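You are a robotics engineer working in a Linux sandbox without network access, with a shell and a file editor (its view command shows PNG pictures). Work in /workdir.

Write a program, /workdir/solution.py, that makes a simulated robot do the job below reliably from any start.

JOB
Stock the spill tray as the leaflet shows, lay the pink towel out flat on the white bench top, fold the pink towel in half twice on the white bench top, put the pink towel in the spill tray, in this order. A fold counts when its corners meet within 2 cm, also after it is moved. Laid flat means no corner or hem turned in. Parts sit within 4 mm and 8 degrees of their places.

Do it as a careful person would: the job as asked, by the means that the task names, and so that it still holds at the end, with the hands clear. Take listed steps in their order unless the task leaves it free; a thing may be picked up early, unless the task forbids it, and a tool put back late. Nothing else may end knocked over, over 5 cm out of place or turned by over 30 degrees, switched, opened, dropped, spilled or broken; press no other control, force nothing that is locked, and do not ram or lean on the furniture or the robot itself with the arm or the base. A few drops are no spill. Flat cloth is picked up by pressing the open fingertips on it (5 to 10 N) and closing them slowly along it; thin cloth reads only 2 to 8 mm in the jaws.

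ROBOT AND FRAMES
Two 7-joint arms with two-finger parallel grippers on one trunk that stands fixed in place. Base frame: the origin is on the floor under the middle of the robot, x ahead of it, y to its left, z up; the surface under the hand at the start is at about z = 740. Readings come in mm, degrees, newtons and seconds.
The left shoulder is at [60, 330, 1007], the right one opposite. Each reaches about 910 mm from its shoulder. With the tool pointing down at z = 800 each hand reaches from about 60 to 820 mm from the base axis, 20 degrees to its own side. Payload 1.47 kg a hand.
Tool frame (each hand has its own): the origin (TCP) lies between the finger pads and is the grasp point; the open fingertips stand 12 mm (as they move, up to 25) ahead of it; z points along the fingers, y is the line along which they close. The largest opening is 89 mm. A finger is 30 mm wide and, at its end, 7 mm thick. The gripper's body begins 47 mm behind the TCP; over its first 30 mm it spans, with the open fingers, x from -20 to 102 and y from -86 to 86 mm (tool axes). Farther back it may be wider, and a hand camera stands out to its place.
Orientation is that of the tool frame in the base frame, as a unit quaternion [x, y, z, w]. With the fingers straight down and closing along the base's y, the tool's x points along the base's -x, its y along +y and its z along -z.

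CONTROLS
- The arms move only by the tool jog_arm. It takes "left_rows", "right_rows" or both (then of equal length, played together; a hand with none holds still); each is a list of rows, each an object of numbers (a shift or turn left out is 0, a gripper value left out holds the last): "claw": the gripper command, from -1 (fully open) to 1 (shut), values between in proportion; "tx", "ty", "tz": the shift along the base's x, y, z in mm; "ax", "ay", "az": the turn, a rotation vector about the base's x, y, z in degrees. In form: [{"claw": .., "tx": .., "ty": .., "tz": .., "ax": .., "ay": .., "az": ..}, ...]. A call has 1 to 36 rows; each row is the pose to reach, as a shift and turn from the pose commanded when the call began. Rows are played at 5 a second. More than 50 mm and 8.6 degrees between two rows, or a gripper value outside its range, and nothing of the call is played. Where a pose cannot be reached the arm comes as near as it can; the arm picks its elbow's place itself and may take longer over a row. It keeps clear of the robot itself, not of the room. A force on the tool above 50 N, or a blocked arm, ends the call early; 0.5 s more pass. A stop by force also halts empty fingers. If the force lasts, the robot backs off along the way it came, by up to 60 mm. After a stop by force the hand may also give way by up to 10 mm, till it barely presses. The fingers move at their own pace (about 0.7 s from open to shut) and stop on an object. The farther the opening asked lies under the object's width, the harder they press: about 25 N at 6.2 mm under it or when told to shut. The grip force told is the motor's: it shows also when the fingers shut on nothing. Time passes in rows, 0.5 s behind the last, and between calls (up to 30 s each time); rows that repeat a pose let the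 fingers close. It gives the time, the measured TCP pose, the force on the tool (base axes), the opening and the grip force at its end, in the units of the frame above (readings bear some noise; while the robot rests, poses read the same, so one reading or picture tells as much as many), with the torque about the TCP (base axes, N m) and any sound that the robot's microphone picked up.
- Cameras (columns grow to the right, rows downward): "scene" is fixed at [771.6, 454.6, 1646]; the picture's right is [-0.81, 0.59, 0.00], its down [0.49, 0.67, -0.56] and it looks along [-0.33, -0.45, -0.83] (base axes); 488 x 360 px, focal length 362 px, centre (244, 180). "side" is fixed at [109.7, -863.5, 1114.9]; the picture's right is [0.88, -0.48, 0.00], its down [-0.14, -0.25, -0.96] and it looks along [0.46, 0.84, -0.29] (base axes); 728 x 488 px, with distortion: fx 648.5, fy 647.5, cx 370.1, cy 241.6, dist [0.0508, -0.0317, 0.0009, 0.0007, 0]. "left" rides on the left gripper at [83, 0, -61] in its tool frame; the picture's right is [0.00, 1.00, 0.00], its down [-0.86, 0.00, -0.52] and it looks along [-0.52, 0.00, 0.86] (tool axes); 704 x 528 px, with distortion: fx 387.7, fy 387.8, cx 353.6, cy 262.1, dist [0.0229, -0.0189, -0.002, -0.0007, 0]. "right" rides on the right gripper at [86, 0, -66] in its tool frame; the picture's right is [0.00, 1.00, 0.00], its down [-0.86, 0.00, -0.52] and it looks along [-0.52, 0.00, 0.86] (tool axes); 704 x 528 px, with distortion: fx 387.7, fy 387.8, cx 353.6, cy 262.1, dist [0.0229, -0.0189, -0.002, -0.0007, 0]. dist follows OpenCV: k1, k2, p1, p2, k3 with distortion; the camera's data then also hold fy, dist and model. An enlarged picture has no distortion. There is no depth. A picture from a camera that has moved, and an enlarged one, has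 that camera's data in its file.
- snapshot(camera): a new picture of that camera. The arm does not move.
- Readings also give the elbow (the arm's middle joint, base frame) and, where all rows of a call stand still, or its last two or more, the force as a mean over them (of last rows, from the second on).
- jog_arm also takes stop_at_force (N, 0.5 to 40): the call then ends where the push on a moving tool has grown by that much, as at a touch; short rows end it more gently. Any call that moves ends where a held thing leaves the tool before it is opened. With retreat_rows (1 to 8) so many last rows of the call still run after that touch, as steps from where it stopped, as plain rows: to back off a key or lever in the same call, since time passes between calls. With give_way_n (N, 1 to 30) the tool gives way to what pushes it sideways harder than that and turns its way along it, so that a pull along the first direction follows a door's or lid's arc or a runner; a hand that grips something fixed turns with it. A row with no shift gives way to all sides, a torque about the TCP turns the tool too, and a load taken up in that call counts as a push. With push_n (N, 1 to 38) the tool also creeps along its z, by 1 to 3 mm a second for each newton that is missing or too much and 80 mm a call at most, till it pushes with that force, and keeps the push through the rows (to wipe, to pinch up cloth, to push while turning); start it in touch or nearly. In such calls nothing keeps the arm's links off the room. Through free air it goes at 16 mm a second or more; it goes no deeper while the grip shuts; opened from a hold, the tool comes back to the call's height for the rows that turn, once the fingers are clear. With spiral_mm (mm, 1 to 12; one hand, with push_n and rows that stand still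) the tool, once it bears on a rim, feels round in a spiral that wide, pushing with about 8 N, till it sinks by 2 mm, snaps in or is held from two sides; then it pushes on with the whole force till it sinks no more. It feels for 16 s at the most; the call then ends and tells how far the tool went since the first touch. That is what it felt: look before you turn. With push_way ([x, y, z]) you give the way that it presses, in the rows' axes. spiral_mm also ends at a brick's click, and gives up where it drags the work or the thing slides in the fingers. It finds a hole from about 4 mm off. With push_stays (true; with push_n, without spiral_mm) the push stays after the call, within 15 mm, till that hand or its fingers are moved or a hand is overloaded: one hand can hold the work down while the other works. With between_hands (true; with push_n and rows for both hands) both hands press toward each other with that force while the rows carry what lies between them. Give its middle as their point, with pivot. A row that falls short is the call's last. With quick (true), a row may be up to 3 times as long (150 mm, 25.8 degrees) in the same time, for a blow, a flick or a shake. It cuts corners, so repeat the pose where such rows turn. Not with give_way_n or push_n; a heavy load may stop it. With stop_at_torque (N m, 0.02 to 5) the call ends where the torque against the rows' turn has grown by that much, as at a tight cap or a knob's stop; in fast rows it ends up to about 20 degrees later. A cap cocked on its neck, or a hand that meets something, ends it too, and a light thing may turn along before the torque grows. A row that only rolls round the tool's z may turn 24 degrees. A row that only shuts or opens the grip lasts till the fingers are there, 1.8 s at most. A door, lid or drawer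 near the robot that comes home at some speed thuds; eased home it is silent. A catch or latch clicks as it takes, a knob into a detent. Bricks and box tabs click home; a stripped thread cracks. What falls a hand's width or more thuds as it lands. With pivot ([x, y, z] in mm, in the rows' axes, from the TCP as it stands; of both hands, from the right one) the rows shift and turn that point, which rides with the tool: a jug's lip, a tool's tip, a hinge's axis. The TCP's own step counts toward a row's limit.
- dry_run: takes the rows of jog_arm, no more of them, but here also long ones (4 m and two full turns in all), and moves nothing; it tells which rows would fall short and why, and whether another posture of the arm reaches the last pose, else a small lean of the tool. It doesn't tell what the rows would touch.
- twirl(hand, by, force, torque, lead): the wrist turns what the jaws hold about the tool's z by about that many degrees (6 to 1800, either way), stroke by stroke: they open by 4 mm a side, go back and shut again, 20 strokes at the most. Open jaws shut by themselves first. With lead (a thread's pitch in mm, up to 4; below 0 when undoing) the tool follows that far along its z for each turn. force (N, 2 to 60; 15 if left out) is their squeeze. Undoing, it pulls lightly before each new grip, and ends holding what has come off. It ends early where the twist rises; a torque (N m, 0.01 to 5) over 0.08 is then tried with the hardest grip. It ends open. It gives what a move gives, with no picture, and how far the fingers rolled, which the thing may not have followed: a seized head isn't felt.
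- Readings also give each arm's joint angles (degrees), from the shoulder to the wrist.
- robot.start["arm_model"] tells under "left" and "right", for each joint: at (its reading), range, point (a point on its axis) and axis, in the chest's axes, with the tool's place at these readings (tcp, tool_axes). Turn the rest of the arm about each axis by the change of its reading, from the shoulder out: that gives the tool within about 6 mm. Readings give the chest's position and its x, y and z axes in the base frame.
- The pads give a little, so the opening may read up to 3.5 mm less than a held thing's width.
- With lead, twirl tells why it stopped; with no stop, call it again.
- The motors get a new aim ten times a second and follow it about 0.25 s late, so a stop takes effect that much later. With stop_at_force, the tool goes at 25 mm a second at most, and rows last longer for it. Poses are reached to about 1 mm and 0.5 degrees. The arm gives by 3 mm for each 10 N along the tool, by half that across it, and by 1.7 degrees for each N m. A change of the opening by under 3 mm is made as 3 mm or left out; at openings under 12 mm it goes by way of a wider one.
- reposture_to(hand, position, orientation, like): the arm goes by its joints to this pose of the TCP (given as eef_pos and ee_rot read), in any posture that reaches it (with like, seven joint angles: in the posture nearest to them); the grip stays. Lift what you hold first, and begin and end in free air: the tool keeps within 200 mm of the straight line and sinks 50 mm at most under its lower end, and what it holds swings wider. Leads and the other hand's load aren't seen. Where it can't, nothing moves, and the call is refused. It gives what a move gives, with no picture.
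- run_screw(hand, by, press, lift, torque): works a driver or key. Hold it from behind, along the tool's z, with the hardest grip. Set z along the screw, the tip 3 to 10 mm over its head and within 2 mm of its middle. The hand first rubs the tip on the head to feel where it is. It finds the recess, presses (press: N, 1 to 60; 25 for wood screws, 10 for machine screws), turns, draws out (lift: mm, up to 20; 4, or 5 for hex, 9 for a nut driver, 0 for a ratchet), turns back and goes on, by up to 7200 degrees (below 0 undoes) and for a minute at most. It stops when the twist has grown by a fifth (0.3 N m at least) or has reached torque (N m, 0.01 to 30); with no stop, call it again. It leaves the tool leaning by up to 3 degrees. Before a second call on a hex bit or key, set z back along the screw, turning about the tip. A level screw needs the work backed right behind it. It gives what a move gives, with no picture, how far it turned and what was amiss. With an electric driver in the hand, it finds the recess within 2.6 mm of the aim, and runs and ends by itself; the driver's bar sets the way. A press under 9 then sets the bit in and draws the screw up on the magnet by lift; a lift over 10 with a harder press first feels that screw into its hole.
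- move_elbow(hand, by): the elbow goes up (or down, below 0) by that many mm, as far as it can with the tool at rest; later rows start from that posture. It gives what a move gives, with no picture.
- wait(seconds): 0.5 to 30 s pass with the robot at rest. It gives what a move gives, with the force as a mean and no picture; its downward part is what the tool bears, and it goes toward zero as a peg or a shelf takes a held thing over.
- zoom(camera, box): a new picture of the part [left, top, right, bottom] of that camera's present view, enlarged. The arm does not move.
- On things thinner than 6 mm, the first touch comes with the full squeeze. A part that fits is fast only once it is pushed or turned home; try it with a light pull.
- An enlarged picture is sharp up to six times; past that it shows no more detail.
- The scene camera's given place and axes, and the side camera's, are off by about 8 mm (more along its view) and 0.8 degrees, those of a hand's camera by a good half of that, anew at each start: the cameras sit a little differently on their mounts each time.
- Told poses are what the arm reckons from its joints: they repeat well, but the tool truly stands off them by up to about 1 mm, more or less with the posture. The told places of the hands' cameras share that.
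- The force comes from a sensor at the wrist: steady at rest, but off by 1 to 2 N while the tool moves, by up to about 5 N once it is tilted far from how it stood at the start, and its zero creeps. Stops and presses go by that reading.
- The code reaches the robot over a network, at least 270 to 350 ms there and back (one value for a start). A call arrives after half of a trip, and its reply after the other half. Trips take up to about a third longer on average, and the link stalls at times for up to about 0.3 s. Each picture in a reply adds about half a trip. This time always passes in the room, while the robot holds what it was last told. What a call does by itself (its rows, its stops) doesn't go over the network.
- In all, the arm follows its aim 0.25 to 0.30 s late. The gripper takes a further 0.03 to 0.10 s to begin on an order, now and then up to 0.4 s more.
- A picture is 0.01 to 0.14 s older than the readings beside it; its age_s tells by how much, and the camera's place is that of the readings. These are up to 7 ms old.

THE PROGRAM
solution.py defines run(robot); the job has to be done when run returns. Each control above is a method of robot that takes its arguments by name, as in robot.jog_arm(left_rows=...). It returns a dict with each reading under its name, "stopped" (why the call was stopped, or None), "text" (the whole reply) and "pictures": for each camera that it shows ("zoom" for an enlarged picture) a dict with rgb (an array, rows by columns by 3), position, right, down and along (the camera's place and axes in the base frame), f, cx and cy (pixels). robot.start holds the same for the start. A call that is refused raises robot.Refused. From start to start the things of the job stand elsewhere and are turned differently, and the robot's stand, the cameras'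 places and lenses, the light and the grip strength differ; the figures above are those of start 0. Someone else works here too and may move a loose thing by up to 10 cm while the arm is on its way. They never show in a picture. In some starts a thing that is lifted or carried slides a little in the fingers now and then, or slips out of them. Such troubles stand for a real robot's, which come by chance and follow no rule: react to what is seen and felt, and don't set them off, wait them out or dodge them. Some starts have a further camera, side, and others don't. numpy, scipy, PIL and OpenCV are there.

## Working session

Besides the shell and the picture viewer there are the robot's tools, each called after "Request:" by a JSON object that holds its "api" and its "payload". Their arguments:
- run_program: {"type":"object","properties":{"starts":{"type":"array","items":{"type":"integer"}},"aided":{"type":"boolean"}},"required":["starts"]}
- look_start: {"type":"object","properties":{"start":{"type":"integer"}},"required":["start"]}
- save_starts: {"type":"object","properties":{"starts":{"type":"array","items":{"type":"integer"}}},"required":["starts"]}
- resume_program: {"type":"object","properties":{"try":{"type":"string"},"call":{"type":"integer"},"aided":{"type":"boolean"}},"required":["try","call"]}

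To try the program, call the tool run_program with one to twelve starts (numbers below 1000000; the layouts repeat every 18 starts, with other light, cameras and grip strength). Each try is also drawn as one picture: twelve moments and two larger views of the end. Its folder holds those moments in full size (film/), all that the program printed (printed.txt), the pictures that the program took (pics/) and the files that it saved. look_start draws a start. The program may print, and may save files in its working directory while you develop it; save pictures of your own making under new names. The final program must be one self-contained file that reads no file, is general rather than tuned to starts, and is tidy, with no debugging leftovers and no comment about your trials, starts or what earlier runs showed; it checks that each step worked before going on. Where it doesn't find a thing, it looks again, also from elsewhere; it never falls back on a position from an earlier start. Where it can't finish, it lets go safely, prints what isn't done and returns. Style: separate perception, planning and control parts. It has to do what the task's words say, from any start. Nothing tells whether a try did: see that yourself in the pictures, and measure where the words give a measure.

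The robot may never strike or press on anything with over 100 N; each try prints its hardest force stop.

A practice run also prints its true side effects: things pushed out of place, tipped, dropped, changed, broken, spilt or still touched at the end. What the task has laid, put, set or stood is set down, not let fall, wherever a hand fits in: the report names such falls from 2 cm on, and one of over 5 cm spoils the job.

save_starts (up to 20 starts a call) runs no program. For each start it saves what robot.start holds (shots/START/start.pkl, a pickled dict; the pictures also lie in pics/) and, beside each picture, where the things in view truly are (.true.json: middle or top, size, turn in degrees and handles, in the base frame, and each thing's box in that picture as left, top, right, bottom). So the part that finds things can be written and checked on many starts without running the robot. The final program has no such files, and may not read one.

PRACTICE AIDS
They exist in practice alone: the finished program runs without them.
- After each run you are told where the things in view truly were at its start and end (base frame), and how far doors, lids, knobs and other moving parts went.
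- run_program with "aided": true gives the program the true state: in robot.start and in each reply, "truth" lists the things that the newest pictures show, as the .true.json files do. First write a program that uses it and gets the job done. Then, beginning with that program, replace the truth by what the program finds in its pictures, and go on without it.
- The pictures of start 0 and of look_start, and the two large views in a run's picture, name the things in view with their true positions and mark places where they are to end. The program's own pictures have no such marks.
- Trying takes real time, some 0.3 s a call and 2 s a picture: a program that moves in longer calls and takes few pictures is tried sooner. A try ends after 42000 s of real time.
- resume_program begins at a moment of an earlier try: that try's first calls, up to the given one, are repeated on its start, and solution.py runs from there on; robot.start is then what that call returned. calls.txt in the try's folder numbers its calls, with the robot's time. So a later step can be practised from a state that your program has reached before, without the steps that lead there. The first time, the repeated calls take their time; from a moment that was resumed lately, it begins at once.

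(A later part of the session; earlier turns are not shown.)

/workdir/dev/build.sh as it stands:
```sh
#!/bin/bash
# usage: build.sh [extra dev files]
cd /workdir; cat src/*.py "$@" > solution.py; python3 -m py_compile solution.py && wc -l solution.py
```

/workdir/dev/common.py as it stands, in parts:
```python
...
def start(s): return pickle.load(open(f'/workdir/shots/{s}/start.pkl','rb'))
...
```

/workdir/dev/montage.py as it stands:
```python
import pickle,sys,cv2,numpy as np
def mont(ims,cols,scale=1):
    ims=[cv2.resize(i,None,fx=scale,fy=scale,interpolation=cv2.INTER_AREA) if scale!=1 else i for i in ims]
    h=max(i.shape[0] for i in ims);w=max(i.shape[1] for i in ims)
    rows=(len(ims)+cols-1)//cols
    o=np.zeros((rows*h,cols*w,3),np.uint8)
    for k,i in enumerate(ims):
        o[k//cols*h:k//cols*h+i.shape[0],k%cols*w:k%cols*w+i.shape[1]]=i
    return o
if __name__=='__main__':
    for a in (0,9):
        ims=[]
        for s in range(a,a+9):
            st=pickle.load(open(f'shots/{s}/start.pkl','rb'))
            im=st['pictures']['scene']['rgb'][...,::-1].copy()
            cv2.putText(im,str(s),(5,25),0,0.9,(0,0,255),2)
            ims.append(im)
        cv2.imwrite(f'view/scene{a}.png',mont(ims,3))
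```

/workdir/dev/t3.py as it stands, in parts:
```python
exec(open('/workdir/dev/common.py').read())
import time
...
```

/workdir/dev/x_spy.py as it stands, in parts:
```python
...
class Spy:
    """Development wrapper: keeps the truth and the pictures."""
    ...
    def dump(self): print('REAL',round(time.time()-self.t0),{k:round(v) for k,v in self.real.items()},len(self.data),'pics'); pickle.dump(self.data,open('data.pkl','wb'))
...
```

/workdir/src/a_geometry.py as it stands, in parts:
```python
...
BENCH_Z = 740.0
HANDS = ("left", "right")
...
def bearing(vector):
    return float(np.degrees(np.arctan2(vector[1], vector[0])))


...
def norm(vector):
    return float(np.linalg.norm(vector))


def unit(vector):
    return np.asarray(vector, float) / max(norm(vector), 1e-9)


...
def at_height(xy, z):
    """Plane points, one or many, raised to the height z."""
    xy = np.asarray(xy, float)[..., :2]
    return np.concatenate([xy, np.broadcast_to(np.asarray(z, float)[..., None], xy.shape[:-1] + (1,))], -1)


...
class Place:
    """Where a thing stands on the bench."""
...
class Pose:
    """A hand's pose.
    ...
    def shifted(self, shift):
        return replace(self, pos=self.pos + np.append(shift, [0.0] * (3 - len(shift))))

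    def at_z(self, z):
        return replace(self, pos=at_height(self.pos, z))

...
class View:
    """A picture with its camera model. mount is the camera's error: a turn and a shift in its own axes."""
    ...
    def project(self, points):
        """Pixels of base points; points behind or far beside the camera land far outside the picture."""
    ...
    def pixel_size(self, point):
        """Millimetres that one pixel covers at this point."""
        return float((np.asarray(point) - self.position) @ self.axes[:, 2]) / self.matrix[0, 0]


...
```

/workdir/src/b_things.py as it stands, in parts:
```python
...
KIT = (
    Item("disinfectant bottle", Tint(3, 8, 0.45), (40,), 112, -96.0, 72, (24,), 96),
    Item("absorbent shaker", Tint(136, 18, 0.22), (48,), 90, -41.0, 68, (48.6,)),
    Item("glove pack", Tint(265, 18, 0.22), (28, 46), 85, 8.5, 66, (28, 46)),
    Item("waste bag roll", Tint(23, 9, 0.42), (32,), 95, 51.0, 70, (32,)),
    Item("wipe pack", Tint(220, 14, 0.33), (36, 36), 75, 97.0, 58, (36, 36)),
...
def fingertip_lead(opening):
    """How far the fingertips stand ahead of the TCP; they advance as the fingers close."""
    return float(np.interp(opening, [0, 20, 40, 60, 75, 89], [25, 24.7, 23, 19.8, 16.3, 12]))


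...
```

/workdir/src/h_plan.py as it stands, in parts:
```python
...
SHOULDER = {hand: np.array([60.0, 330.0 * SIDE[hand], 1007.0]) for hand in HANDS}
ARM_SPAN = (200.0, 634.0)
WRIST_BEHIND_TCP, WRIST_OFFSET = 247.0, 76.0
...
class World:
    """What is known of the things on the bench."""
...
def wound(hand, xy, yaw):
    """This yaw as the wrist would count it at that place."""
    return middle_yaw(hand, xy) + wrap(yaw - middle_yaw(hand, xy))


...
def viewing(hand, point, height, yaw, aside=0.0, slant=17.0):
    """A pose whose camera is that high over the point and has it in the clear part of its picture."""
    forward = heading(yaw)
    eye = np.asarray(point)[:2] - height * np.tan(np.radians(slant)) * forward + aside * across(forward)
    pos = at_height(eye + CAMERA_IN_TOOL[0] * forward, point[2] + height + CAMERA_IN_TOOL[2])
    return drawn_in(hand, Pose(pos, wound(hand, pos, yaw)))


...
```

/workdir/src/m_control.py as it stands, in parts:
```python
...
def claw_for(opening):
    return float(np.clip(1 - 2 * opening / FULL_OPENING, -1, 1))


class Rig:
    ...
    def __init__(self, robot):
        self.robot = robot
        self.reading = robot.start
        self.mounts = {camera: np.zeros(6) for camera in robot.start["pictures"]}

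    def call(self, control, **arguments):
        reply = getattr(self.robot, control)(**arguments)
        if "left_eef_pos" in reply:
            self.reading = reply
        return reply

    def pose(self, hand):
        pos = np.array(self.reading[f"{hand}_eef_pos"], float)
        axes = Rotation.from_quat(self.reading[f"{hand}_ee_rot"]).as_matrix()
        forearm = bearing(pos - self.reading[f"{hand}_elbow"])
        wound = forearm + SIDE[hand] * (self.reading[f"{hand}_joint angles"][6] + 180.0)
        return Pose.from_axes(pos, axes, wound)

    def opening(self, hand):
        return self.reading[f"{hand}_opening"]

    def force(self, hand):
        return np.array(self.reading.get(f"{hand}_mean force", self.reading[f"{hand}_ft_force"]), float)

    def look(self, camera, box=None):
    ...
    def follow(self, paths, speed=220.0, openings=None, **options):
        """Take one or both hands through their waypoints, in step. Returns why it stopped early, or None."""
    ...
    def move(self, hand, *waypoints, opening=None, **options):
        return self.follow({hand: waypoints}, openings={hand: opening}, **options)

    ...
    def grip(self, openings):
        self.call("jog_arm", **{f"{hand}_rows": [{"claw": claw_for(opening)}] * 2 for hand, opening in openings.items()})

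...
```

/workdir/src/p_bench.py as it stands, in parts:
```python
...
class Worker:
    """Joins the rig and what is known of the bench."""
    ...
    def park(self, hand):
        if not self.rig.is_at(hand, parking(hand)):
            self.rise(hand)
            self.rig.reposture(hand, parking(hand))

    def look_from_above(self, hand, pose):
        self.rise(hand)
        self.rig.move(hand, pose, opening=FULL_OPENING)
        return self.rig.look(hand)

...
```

```bash
cd /workdir; for s in 0 1 2 3; do echo "=== $s"; grep -v "stopped in row.*force on the tool changed" runs/005_start$s/log.txt | grep -v "^left_\|^right_[jeo]\|^chest\|^   [a-z]" | cut -c1-220; done
```

```text
=== 0
mounts {'left': [-0.62, -0.17, 0.07, -3.32, 3.52, -18.79], 'right': [-0.02, 0.32, -0.21, 0.86, 3.29, -9.09]} tray [-0.2  0.4] 0.2 z740 tilt0 leaf [-3.  0.] 0.0 z740 tilt0 268.0 46.9
  [28] measure left disinfectant bottle [-0.2  0.9] -2.0 z740 tilt0
  [30] measure left disinfectant bottle [-0.3  0.9] -2.0 z740 tilt0
relay None 38.7
  [41] measure right disinfectant bottle [0.4 1.1] -2.0 z740 tilt0
  [43] measure right disinfectant bottle [0.5 1.4] -2.0 z740 tilt0
carry None 38.7
tray 144
  [50] inhand [-0.2 -0.2  0.8] 0 tray [-0.3  0.1] 0.2 z740 tilt0
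tray 103
  [54] inhand [0.3 0.6 0.3] 0 tray [-0.2 -0.1] 0.3 z740 tilt0
insert True [ 0.4 -0.2  0.4] [-0.5 -0.3  0.3]
STOCKED disinfectant bottle [-0.5  0.5] -17.7 z744 tilt0 116.2 58
  [60] measure left absorbent shaker [-0.4  0.1] 3.0 z740 tilt0
  [62] measure left absorbent shaker [0.5 0.2] 7.0 z740 tilt0
  [65] measure left absorbent shaker [0.3 0.6] 7.0 z740 tilt0
  [67] measure left absorbent shaker [0.  0.5] 7.0 z740 tilt0
relay None 47.5
  [80] measure right absorbent shaker [0.6 0.9] 7.0 z740 tilt0
  [82] measure right absorbent shaker [ 0.2 -0.1] 7.0 z740 tilt0
carry None 47.5
tray 151
  [89] inhand [-2.1 -0.6 -0.4] 0 tray [-0.5  0.2] 0.2 z740 tilt0
tray 109
  [93] inhand [-1.8  0.5 -0.8] 0 tray [-0.4  0.3] 0.2 z740 tilt0
insert True [-0.1  0.1 -0.5] [-0.4  0.   0.6]
STOCKED absorbent shaker [ 0.3 -1.5] -7.8 z744 tilt0 185.2 97
  [99] measure left glove pack [0.2 0.6] 0.1 z740 tilt0
  [101] measure left glove pack [ 0.1 -0. ] 0.0 z740 tilt0
relay None 44.9
  [115] measure right glove pack [-0.4  0.6] 0.1 z740 tilt0
  [117] measure right glove pack [-0.1  0.5] 0.1 z740 tilt0
carry None 44.9
tray 150
  [125] inhand [-1.6  0.3 -0.2] 0 tray [-0.5  0.2] 0.2 z740 tilt0
tray 95
  [129] inhand [-1.6 -0.1 -0.5] 0 tray [-0.4  0.1] 0.2 z740 tilt0
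insert True [ 0.4 -0.6 -0.2] [-0.1  0.1  0.5]
STOCKED glove pack [ 0.2 -0.6] 0.2 z744 tilt0 257.0 133
  [135] measure right waste bag roll [0.6 0.9] 9.0 z740 tilt0
  [137] measure right waste bag roll [0.9 1. ] 9.0 z740 tilt0
carry None 31.7
tray 159
  [144] inhand [-0.5  0.5 -0.3] 1 tray [-0.3  0.8] 0.1 z740 tilt0
tray 114
  [148] inhand [-1.1  0.5 -0.6] 0 tray [-0.3  0.2] 0.2 z740 tilt0
insert True [-0.4 -0.1 -0.6] [-0.4  0.1  0.6]
STOCKED waste bag roll [ 0.  -0.4] -35.8 z744 tilt0 291.0 152
  [154] measure left wipe pack [0.2 0.9] -0.0 z740 tilt0
  [156] measure left wipe pack [-0.1  1. ] 0.2 z740 tilt0
relay None 35.2
  [170] measure right wipe pack [0.4 0.5] 0.2 z740 tilt0
  [172] measure right wipe pack [0.2 0.7] 0.0 z740 tilt0
carry None 35.2
tray 117
  [178] inhand [-0.1  0.5  0. ] 0 tray [-0.6  0.7] 0.2 z740 tilt0
tray 60
  [182] inhand [-0.3  0.2 -0. ] 0 tray [-0.8  0.6] 0.2 z740 tilt0
insert True [-0.2  0.1  0.2] [-0.2  0.1  0.8]
STOCKED wipe pack [-0.  -0.5] -0.8 z744 tilt0 355.3 186
REAL 328 {'jog_arm': 260, 'reposture_to': 15, 'snapshot': 44} 45 pics
=== 1
Traceback (most recent call last):
  File "solution.py", line 1285, in run
    w.survey()
    ~~~~~~~~^^
  File "solution.py", line 1085, in survey
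    views = self.calibrate_right()
  File "solution.py", line 1065, in calibrate_right
    raise Trouble("the tray could not be measured")
<run_path>.Trouble: the tray could not be measured
REAL 58 {'jog_arm': 36, 'reposture_to': 5, 'snapshot': 14} 15 pics
=== 2
mounts {'left': [-0.38, -0.2, -0.08, -0.38, 1.0, 1.4], 'right': [-0.11, -0.12, 0.16, 3.79, -2.5, 2.83]} tray [ 0.4 -0.3] -0.1 z740 tilt0 leaf [ 4. -3.] 1.0 z740 tilt0 218.0 43.5
  [28] measure left disinfectant bottle [-2.2 -1.5] -39.0 z740 tilt0
  [30] measure left disinfectant bottle [-2.9 -1.9] -39.0 z740 tilt0
relay None 38.7
  [43] measure right disinfectant bottle [ 0.3 -0.2] -39.0 z740 tilt0
  [45] measure right disinfectant bottle [ 0.3 -0.1] -39.0 z740 tilt0
Traceback (most recent call last):
  File "solution.py", line 1289, in run
    st.stock(it); print('STOCKED',it.name,spy.err(it.name,w.world.pocket(it),90),w.rig.reading['time'],spy.n)
    ~~~~~~~~^^^^
  File "solution.py", line 1140, in stock
    if grasp is not None and self.seat(item, grasp):
                             ~~~~~~~~~^^^^^^^^^^^^^
  File "solution.py", line 1227, in seat
    goal = pocket_pose(self.world, item)
  File "solution.py", line 852, in pocket_pose
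    raise Trouble(f"the pocket of the {item.name} is out of reach")
<run_path>.Trouble: the pocket of the disinfectant bottle is out of reach
REAL 81 {'jog_arm': 53, 'reposture_to': 10, 'snapshot': 13} 14 pics
=== 3
mounts {'left': [-0.1, -0.23, 0.06, 2.71, 2.58, 6.87], 'right': [-0.57, 0.33, 0.1, 6.67, -3.48, 0.22]} tray [-1.2 -1.5] 0.2 z740 tilt0 leaf [ 2. -3.] 0.0 z740 tilt0 218.0 47.8
  [29] measure right disinfectant bottle [0.2 0.8] -32.0 z740 tilt0
  [31] measure right disinfectant bottle [0.1 1.4] -32.0 z740 tilt0
carry None 38.4
tray 146
  [38] inhand [-2.5  0.7  4.1] 0 tray [-0.8 -1.9] 0.4 z740 tilt0
tray 104
  [42] inhand [-2.9  0.5  4.9] 0 tray [-0.5 -2. ] 0.4 z740 tilt0
insert True [ 0.6 -0.3  4.5] [-0.3 -0.3 -0.1]
STOCKED disinfectant bottle [-0. -2.] -10.6 z744 tilt0 88.5 46
  [48] measure left absorbent shaker [2.1 0.5] -18.0 z740 tilt0
  [50] measure left absorbent shaker [1.8 0.5] -18.0 z740 tilt0
relay None 47.2
  [63] measure right absorbent shaker [1.7 0.3] -18.0 z740 tilt0
  [65] measure right absorbent shaker None
  [76] measure right absorbent shaker [1.7 1.5] -8.0 z740 tilt0
  [78] measure right absorbent shaker [1.2 0.6] -8.0 z740 tilt0
carry None 48.8
tray 154
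  [85] inhand [-28.3   3.8  31.9] 37 tray [-0.7 -1.9] 0.2 z740 tilt0
tray 113
  [89] inhand [-45.7   3.  -11.9] 111 tray [-0.7 -1. ] -0.2 z740 tilt0
insert True [-0.2  0.  -0.7] [-1.4 -1.9 -1. ]
STOCKED absorbent shaker [-54.3 -11.9] -23.2 z736 tilt54 175.9 93
  [95] measure left glove pack [1.4 1.1] 0.4 z740 tilt0
  [97] measure left glove pack [1.6 0.9] 0.4 z740 tilt0
relay None 45.2
  [110] measure right glove pack [ 1.5 -0.8] -0.4 z740 tilt0
  [112] measure right glove pack [ 1.5 -0.8] -0.1 z740 tilt0
carry None 45.2
tray 152
  [117] inhand [-2.1  0.2 -0.4] 1 tray [-0.4 -0.8] -0.2 z740 tilt0
tray 108
  [121] inhand [-1.5  0.5  0.6] 0 tray [-0.4 -0.9] -0.3 z740 tilt0
insert True [-1.1 -0.1  0.4] [ 0.2 -0.3  0.2]
STOCKED glove pack [-0.5 -2.1] -0.3 z744 tilt0 234.5 125
  [127] measure right waste bag roll [1.2 0.1] 0.0 z740 tilt0
  [129] measure right waste bag roll [1.8 0.4] -0.0 z740 tilt0
carry None 32.0
tray 155
  [134] inhand [-2.5  0.4  0.5] 0 tray [-0.2 -0.7] -0.3 z740 tilt0
tray 118
  [138] inhand [-1.8 -0.1 -0.3] 0 tray [-0.5 -0.8] -0.3 z740 tilt0
insert True [-0.3 -0.4  0.1] [0.2 0.1 0.2]
STOCKED waste bag roll [-0.1 -1.3] -44.3 z744 tilt0 267.6 142
  [144] measure right wipe pack [ 1.1 -1.2] -0.5 z740 tilt0
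  [146] measure right wipe pack [ 1.3 -1. ] -0.3 z740 tilt0
carry None 35.2
tray 137
  [153] inhand [-0.9 -0.6 -0.1] 1 tray [-0.6 -0.8] -0.3 z740 tilt0
tray 74
  [157] inhand [-0.8 -0.2 -0.4] 1 tray [-0.6 -0.3] -0.2 z740 tilt0
insert True [-0.2  0.2 -0.6] [0.2 0.1 0.4]
STOCKED wipe pack [-0.2  0.6] 0.8 z744 tilt0 302.3 161
REAL 283 {'jog_arm': 214, 'reposture_to': 19, 'snapshot': 43} 44 pics
```

```bash
cd /workdir; ls -l --time-style=full-iso runs/005_start*/{solution.py,film} -d | cut -c30-; for s in 4 5; do echo "=== $s"; grep -v "stopped in row.*force on the tool changed" runs/005_start$s/log.txt | grep -v "^left_\|^right_[jeo]\|^chest\|^   [a-z]\|measure\|^tray" | cut -c1-260; done
```

```text
6 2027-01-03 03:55:59.313050241 +0000 runs/005_start0/film
4 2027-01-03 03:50:19.878663887 +0000 runs/005_start0/solution.py
6 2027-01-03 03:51:22.161040111 +0000 runs/005_start1/film
4 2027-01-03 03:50:17.775080892 +0000 runs/005_start1/solution.py
6 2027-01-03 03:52:01.145041536 +0000 runs/005_start2/film
4 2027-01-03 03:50:20.803334031 +0000 runs/005_start2/solution.py
6 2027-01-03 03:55:13.449048564 +0000 runs/005_start3/film
4 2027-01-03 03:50:20.271772373 +0000 runs/005_start3/solution.py
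6 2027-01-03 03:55:39.373049512 +0000 runs/005_start4/film
4 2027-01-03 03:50:18.524969657 +0000 runs/005_start4/solution.py
6 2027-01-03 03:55:24.221048958 +0000 runs/005_start5/film
4 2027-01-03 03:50:20.584128074 +0000 runs/005_start5/solution.py
=== 4
mounts {'left': [0.26, 0.05, -0.47, -1.08, 0.57, 6.01], 'right': [-0.13, -0.39, -0.22, 2.54, 2.13, -6.01]} tray [-1.5  0. ] 0.2 z740 tilt0 leaf [-1. -1.] 0.0 z740 tilt0 216.0 43.1
  [37] stopped: stopped in row 14 (right hand): the held thing left the tool; the commanded pose is now th
  [38] inhand [ -8.2 -80.1 126.3] 1 tray [-0.7  0.1] 0.1 z740 tilt0
  [42] inhand [ -50.4 -153.7   50.8] 0 tray [-0.9 -0.1] 0.2 z740 tilt0
insert False [ 0.4  0.2 -5.3] [0.2 0.2 0.4]
STOCKED disinfectant bottle [  54.1 -152.6] -32.8 z744 tilt0 80.2 46
relay None 48.1
carry None 47.2
  [70] inhand [-0.2 -0.2 -0.2] 0 tray [-1.1  0.2] 0.2 z740 tilt0
  [74] inhand [-0.   0.3  0.6] 1 tray [-1.1  0.2] 0.2 z740 tilt0
insert True [-0.1  0.2  0.2] [0.1 0.1 1.1]
STOCKED absorbent shaker [-0.1  0.6] 34.2 z744 tilt0 140.8 78
relay None 27.5
carry None 45.1
  [106] inhand [ 0.6  0.4 -0.3] 1 tray [-0.9 -0.2] 0.1 z740 tilt0
  [109] inhand [0.8 0.6 0.4] 0 tray [-0.9 -0.2] 0.1 z740 tilt0
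insert True [ 0.1 -0.4  0.2] [-0.5  0.5 -0.5]
STOCKED glove pack [-1.5  0.2] 0.1 z744 tilt0 204.2 113
relay None 31.9
carry None 31.3
  [137] inhand [-0.  -0.2 19.6] 1 tray [-0.7  0.1] 0.1 z740 tilt0
  [141] inhand [ 0.4  0.6 19.5] 0 tray [-0.7  0.1] 0.1 z740 tilt0
insert True [-0.1  0.3 19.9] [0.1 0.  0.6]
time: 275.4
right_ft_force: [-0.8, -0.1, 11.4]
right_mean force: [-0.46, 0.34, 7.73]
right_torque: [0.08, -0.09, 0.0]
right_gripper_force: 21.5
right joints allow a turn about the tool's z of: [220.0, -220.0]
the right tool went since the first touch: [-0.2, -2.5, -0.5]
STOCKED waste bag roll [0.2 2.6] 31.1 z744 tilt0 278.8 146
relay None 35.3
Traceback (most recent call last):
  File "solution.py", line 1289, in run
    st.stock(it); print('STOCKED',it.name,spy.err(it.name,w.world.pocket(it),90),w.rig.reading['time'],spy.n)
    ~~~~~~~~^^^^
  File "solution.py", line 1140, in stock
    if grasp is not None and self.seat(item, grasp):
                             ~~~~~~~~~^^^^^^^^^^^^^
  File "solution.py", line 1227, in seat
    goal = pocket_pose(self.world, item)
  File "solution.py", line 852, in pocket_pose
    raise Trouble(f"the pocket of the {item.name} is out of reach")
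<run_path>.Trouble: the pocket of the wipe pack is out of reach
REAL 296 {'jog_arm': 233, 'reposture_to': 18, 'snapshot': 38} 40 pics
=== 5
mounts {'left': [0.35, -0.12, 0.02, -4.53, 5.6, 4.07], 'right': [0.12, 0.06, -0.14, 0.49, 5.55, -7.24]} tray [-1.5 -0.1] -0.1 z740 tilt0 leaf [-7.  3.] -1.0 z740 tilt0 316.0 45.7
relay None 39.2
carry None 39.2
  [51] inhand [ 0.2 -0.2  0.7] 1 tray [-0.4 -0.2] -0.1 z740 tilt0
  [53] inhand [-0.6  0.   0.3] 1 tray [-0.6 -0.2] -0.2 z740 tilt0
insert True [ 0.4 -0.6  0.5] [-0.5 -0.1  0.4]
STOCKED disinfectant bottle [-0.8  0.6] -23.2 z744 tilt0 113.8 57
carry None 48.0
  [68] inhand [-0.4 -0.4  0.7] 0 tray [-0.8 -0.1] -0.1 z740 tilt0
  [71] inhand [ 0.6 -0.1  0.1] 0 tray [-0.3 -0.4] -0.1 z740 tilt0
insert True [ 0.6 -0.   0.3] [-0.3 -0.2 -0.1]
STOCKED absorbent shaker [-0.2  0.1] 0.9 z744 tilt0 146.3 75
relay None 27.5
carry None 45.1
  [102] inhand [ 0.2 -0.5  1.4] 0 tray [-0.7 -0.4] -0.1 z740 tilt0
  [106] inhand [-0.2  0.4  1.1] 0 tray [-0.5 -0.2] -0.1 z740 tilt0
insert True [-0.1 -0.6  1. ] [-0.2  0.2  0. ]
STOCKED glove pack [0.7 0.7] -0.1 z744 tilt0 212.9 110
relay None 32.0
carry None 31.2
  [134] inhand [0.9 0.  0.6] 1 tray [-1.9 -0.9] -0.2 z740 tilt0
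  [138] inhand [-0.4 -0.   0. ] 1 tray [-2.4 -0.7] -0.9 z740 tilt0
insert True [-0.1  0.2  0.3] [-0.2 -0.1  0. ]
STOCKED waste bag roll [0.8 0.6] 11.1 z744 tilt0 271.1 142
carry None 35.2
  [152] inhand [ 0.7 -0.3  0.6] 0 tray [-7.2 -4.8] -0.2 z740 tilt0
  [156] inhand [ 0.6 -0.4 -0.3] 1 tray [-0.7 -0.6] -0.1 z740 tilt0
insert True [ 0.3  0.  27.8] [-0.7  0.4  0.6]
time: 313.7
right_ft_force: [2.9, -10.9, 8.8]
right_mean force: [-0.14, -0.4, 7.24]
right_torque: [-0.71, -0.07, 0.18]
right_gripper_force: 16.2
right joints allow a turn about the tool's z of: [210.0, -180.0]
the right tool went since the first touch: [-3.9, 0.3, -0.5]
STOCKED wipe pack [-48.6 -47.3] -4.1 z740 tilt117 317.2 161
REAL 293 {'jog_arm': 228, 'reposture_to': 14, 'snapshot': 43} 41 pics
```

```bash
cd /workdir; cat > dev/show.py <<'E'
"""show.py cols scale run:tag,tag ..."""
import sys;sys.path.insert(0,'/workdir/dev')
from montage import *
ims=[]
for a in sys.argv[3:]:
    run,tags=a.split(':'); d=pickle.load(open(f'/workdir/runs/{run}/data.pkl','rb')); es=[]
    for t in tags.split(','):
        if '-' in t: lo,hi=map(int,t.split('-')); es+=[x for x in d if lo<=int(x['tag'])<=hi]
        else: es+=[x for x in d if int(x['tag'])>=int(t)][:1]
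    for e in es:
        im=e['pic']['rgb'][...,::-1].copy(); cv2.putText(im,f"{run[-7:]} {e['tag']} {e['cam']}",(5,25),0,0.8,(0,0,255),2); ims.append(im)
cv2.imwrite('/workdir/view/a.png',mont(ims,int(sys.argv[1]),float(sys.argv[2])))
E
python3 dev/show.py 4 0.55 005_start1:5-12 005_start3:63,65,85,89 005_start4:38,42 005_start5:152,156
```

```text
(no output)
```

View /workdir/view/a.png

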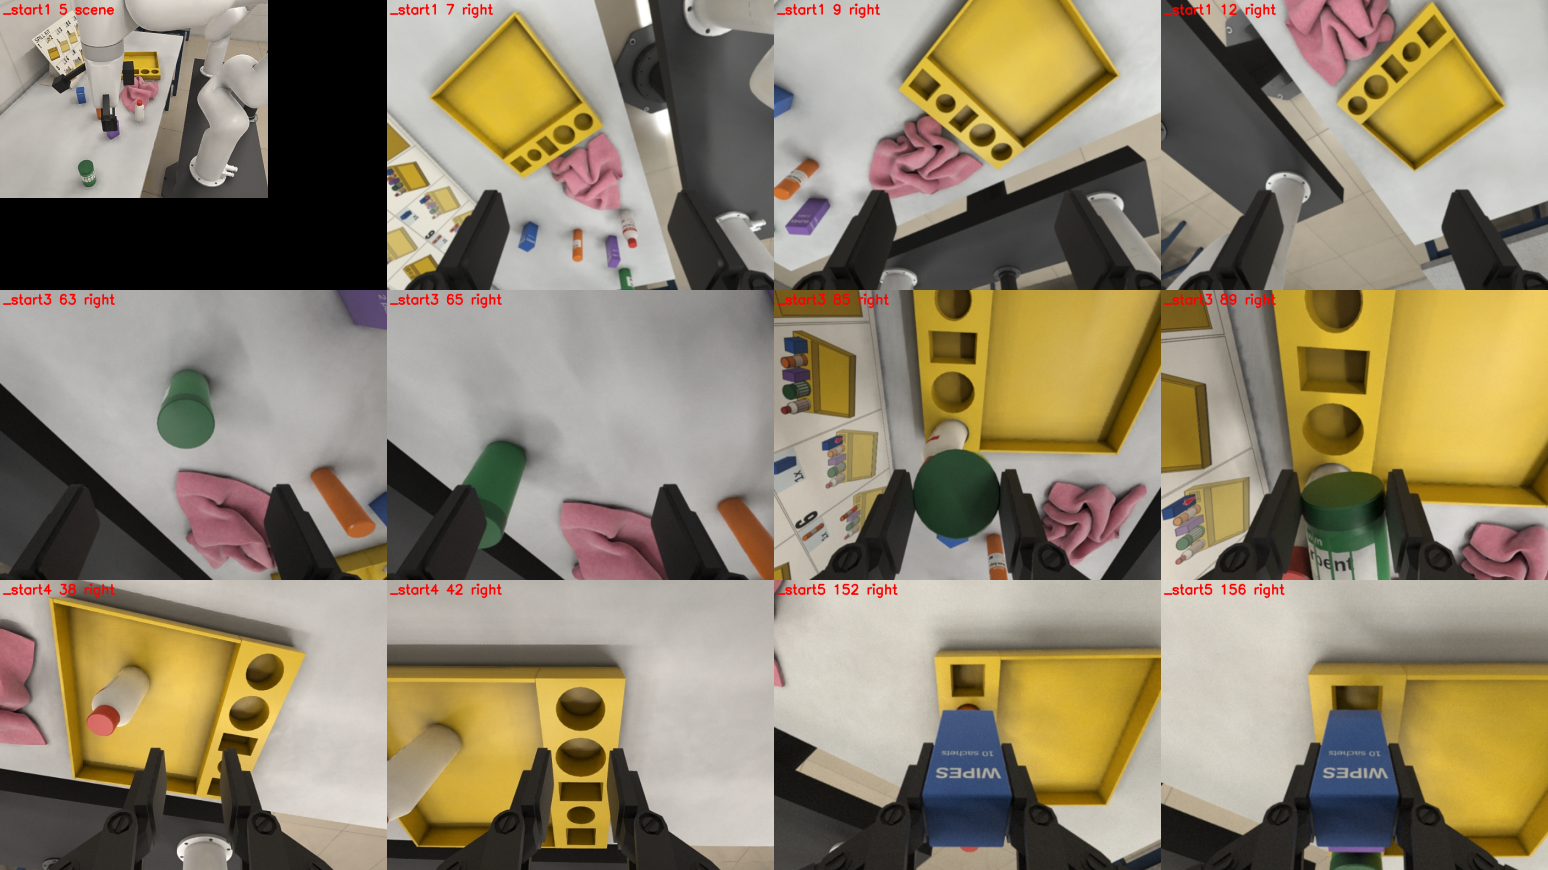

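```bash
cd /workdir; python3 - <<'E'
s=open('src/m_control.py').read()
s=s.replace('''        self.mounts = {camera: np.zeros(6) for camera in robot.start["pictures"]}
''','''        self.mounts = {camera: np.zeros(6) for camera in (*HANDS, "scene", *robot.start["pictures"])}
''')
open('src/m_control.py','w').write(s)
s=open('src/h_plan.py').read()
s=s.replace("ARM_SPAN = (200.0, 634.0)","ARM_SPAN = (150.0, 634.0)")
open('src/h_plan.py','w').write(s)
E
cat > dev/x_tw.py <<'E'
def resumed(robot, tray, leaflet, front, mounts):
    import sys; sys.stdout=open('log.txt','w',buffering=1)
    spy=Spy(robot); w=Worker(spy); spy.rig=w.rig
    w.world=World(Place(np.array(tray[:2],float),tray[2]),Place(np.array(leaflet[:2],float),leaflet[2]),front,None,{},list(KIT))
    w.rig.mounts.update({'left':np.array(mounts[0]),'right':np.array(mounts[1]),'side':np.zeros(6)})
    return spy,w,w.rig
def S0(robot): return resumed(robot,(490,-303,-80.8),(799,-242,-96),268,([-0.62,-0.17,0.07,-3.32,3.52,-18.79],[-0.02,0.32,-0.21,0.86,3.29,-9.09]))
def corners(spy): return np.array(spy.T['pink towel']['own_corners'])
def tw(spy,tag=''):
    t=spy.T['pink towel']; c=corners(spy)
    print('[%d] %s'%(spy.n,tag),c.astype(int).tolist(),'sides',np.linalg.norm(c-np.roll(c,1,0),axis=1).round(),'open',t['lies_open'],'top',t['top_z'],'t',spy.reading['time'])
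def zoom_on(rig,cam,point,half):
    v=View(rig.robot.fixed[cam]); px=v.project(np.array(point,float)); r=half/v.pixel_size(point)
    h,w_=v.rgb.shape[:2]; box=[max(px[0]-r*1.4,0),max(px[1]-r,0),min(px[0]+r*1.4,w_),min(px[1]+r,h)]
    return rig.look(cam,box)
def pinch(rig,poses,opening=44.0,push=7):
    z=BENCH_Z+fingertip_lead(opening)
    rig.follow({h:[p.at_z(z+12)] for h,p in poses.items()},openings={h:opening for h in poses})
    for h in poses:
        rows=[{'claw':claw_for(opening)}]*6+[{'claw':claw_for(o)} for o in np.linspace(opening,0,12)]+[{'claw':1.0}]*2
        r=rig.call('jog_arm',**{h+'_rows':rows},push_n=push)
        print('pinch',h,r[h+'_eef_pos'],r[h+'_opening'],r[h+'_gripper_force'],r[h+'_ft_force'],r['stopped'])
E
cat > dev/x_e1.py <<'E'
def run(robot):
    spy,w,rig=S0(robot)
    try:
        spy.fixed={c:rig.call('snapshot',camera=c)['pictures'][c] for c in('side','scene')}
        tw(spy); c=corners(spy); mid=np.array(spy.T['pink towel']['centre'])
        # right takes corner 2, left corner 3
        d2=unit((mid-c[2])[:2]); d3=unit((mid-c[3])[:2])
        pr=Pose(at_height(c[2][:2]+18*d2,850),wound('right',c[2],bearing(d2)))
        pl=Pose(at_height(c[3][:2]+18*d3,850),wound('left',c[3],bearing(d3)))
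        print(pr,pl)
        rig.move('right',pr.at_z(1000),pr); rig.look('right')
        pinch(rig,{'right':pr}); rig.look('right'); zoom_on(rig,'side',c[2],70); tw(spy)
        rig.move('left',pl.at_z(1000),pl); rig.look('left')
        pinch(rig,{'left':pl}); rig.look('left'); tw(spy)
        rig.follow({'left':[pl.at_z(820)],'right':[pr.at_z(820)]},speed=100); rig.look('left'); rig.look('right'); zoom_on(rig,'side',c[2]+[0,0,50],70); tw(spy)
        L=Pose(np.array([480,230,1120.]),pl.yaw); R=Pose(np.array([480,-30,1120.]),pr.yaw)
        rig.follow({'left':[L],'right':[R]},speed=150); zoom_on(rig,'side',[480,100,950],250); zoom_on(rig,'scene',[480,100,950],250); tw(spy)
        print(rig.force('left'),rig.force('right'),rig.opening('left'),rig.opening('right'))
        for k in range(5):
            L=L.shifted([0,4]); R=R.shifted([0,-4]); rig.follow({'left':[L]*3,'right':[R]*3}); tw(spy)
            print(L.pos[1]-R.pos[1],rig.force('left'),rig.force('right'),rig.opening('left'),rig.opening('right'))
            if abs(rig.force('left')[1]-rig.force('right')[1])>4: break
        zoom_on(rig,'side',[480,100,950],250); rig.look('left'); rig.look('right')
        rig.follow({'left':[L.shifted([160,0,-50]),L.shifted([160,0,-90]),L.shifted([-130,0,-340])],'right':[R.shifted([160,0,-50]),R.shifted([160,0,-90]),R.shifted([-130,0,-340])]},speed=120)
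        zoom_on(rig,'side',[480,100,780],200); tw(spy)
        rig.grip({'left':40,'right':40})
        rig.follow({h:[rig.pose(h).shifted([0,0,100])] for h in HANDS}); tw(spy)
        w.park('right')
        w.look_from_above('left',viewing('left',[480,100,740],430,180)); tw(spy)
    except Exception: traceback.print_exc(file=__import__('sys').stdout)
    spy.dump()
E
dev/build.sh dev/x_spy.py dev/x_tw.py dev/x_e1.py
```

```text
1324 solution.py
```

Request:
{"api": "resume_program", "payload": {"try": "005_start0", "call": 188, "aided": true}}

```text
start 0: the program ran to its end; ended at 425 s after 37 calls; force stops 0; side effects: none; picture: runs/006_start0/film.png
truly, at the start (base frame, mm): spill tray middle [490.0, -303.0, 756.0], turned -81.0 degrees; disinfectant bottle middle [702.0, 285.0, 796.0], turned -88.0 degrees; absorbent shaker middle [304.0, 374.0, 785.0], turned -3.0 degrees; glove pack middle [615.0, 338.0, 782.0], turned 157.0 degrees; waste bag roll middle [610.0, 0.0, 787.0], turned -9.0 degrees; wipe pack middle [514.0, 270.0, 777.0], turned 22.0 degrees; pink towel middle [468.0, 81.0, 760.0], its own corners [[483.0, 97.0, 743.0], [551.0, -11.0, 743.0], [387.0, -33.0, 743.0], [435.0, 246.0, 743.0]], 34% lying open; white bench top top [628.0, -30.0, 740.0], turned -90.0 degrees; spill tray top [456.0, -308.0, 744.0], turned -81.0 degrees; leaflet middle [799.0, -242.0, 873.0], turned -96.0 degrees
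truly, at the end (base frame, mm): spill tray middle [490.0, -303.0, 756.0], turned -81.0 degrees; disinfectant bottle middle [572.0, -193.0, 800.0], turned 117.0 degrees; absorbent shaker middle [580.0, -245.0, 789.0], turned -163.0 degrees; glove pack middle [588.0, -295.0, 786.0], turned -81.0 degrees; waste bag roll middle [595.0, -337.0, 791.0], turned -135.0 degrees; wipe pack middle [602.0, -382.0, 781.0], turned -170.0 degrees; pink towel middle [469.0, 95.0, 744.0], its own corners [[590.0, 284.0, 743.0], [596.0, -92.0, 744.0], [324.0, -81.0, 744.0], [336.0, 277.0, 743.0]], 93% lying open; white bench top top [628.0, -30.0, 740.0], turned -90.0 degrees; spill tray top [456.0, -308.0, 744.0], turned -81.0 degrees
```

```bash
cd /workdir; R=$(ls -t runs | head -1); echo $R; cat runs/$R/log.txt; python3 dev/show.py 4 0.6 $R:3-99
```

```text
006_start0
[2]  [[483, 97, 743], [551, -11, 743], [387, -33, 743], [435, 246, 743]] sides [157. 128. 165. 283.] open 0.34 top 799.0 t 360.4
Pose(pos=array([397.4, -18.3, 850. ]), yaw=-305.394795844987, lean=array([0., 0.])) Pose(pos=array([438.5, 228.3, 850. ]), yaw=281.30993247402023, lean=array([0., 0.]))
pinch right [399.1, -17.5, 767.5] 5.3 16.0 [-1.1, 0.8, 6.7] None
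[8]  [[483, 98, 743], [551, -11, 743], [387, -34, 753], [425, 248, 743]] sides [161. 128. 166. 285.] open 0.33 top 798.0 t 374.6
pinch left [440.0, 228.1, 768.0] 3.3 24.9 [-1.6, 0.4, 8.1] None
[13]  [[483, 98, 743], [551, -11, 743], [387, -34, 753], [431, 254, 743]] sides [164. 128. 166. 292.] open 0.33 top 800.0 t 386.6
[17]  [[483, 99, 743], [551, -11, 743], [385, -36, 802], [429, 253, 788]] sides [169. 129. 178. 293.] open 0.37 top 815.0 t 388.7
[20]  [[465, 255, 863], [473, -55, 899], [468, -47, 1105], [473, 254, 1089]] sides [226. 312. 206. 301.] open 0.23 top 1118.0 t 393.5
[ 0.1  0.  -0.2] [ 0.2  0.5 -0.5] 3.3 5.3
[21]  [[472, 257, 862], [476, -63, 900], [468, -50, 1106], [473, 257, 1089]] sides [227. 322. 207. 308.] open 0.23 top 1119.0 t 396.1
268.0 [-0.  -0.1 -0.2] [-0.1  0.2 -0.2] 3.3 5.3
[22]  [[471, 257, 864], [476, -62, 897], [468, -55, 1105], [473, 261, 1091]] sides [227. 321. 208. 316.] open 0.23 top 1118.0 t 397.5
276.0 [-0.  -0.1 -0.2] [-0.2 -0.  -0.3] 3.3 5.3
[23]  [[471, 256, 860], [477, -68, 899], [469, -58, 1106], [473, 265, 1089]] sides [229. 326. 207. 323.] open 0.23 top 1119.0 t 399.0
284.0 [-0.  -0.  -0.1] [-0.1  0.3 -0.2] 3.3 5.3
[24]  [[473, 261, 860], [478, -71, 898], [468, -63, 1106], [472, 270, 1090]] sides [230. 334. 208. 333.] open 0.23 top 1118.0 t 400.5
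292.0 [ 0.   0.  -0.1] [-0.2  0.2 -0.3] 3.3 5.3
[25]  [[470, 258, 860], [478, -74, 896], [468, -66, 1104], [473, 273, 1089]] sides [230. 334. 208. 339.] open 0.22 top 1117.0 t 402.0
300.0 [ 0.  -0.1 -0.1] [-0.   0.2 -0.1] 3.3 5.3
[30]  [[585, 285, 743], [585, -91, 744], [339, -67, 766], [342, 273, 750]] sides [243. 376. 248. 340.] open 0.85 top 779.0 t 409.5
[32]  [[590, 284, 743], [596, -92, 744], [324, -81, 744], [336, 277, 743]] sides [254. 376. 272. 358.] open 0.93 top 762.0 t 413.2
[37]  [[590, 284, 743], [596, -92, 744], [324, -81, 744], [336, 277, 743]] sides [254. 376. 272. 358.] open 0.93 top 762.0 t 424.8
REAL 231 {'snapshot': 24, 'jog_arm': 188, 'zoom': 16, 'reposture_to': 3} 17 pics
```

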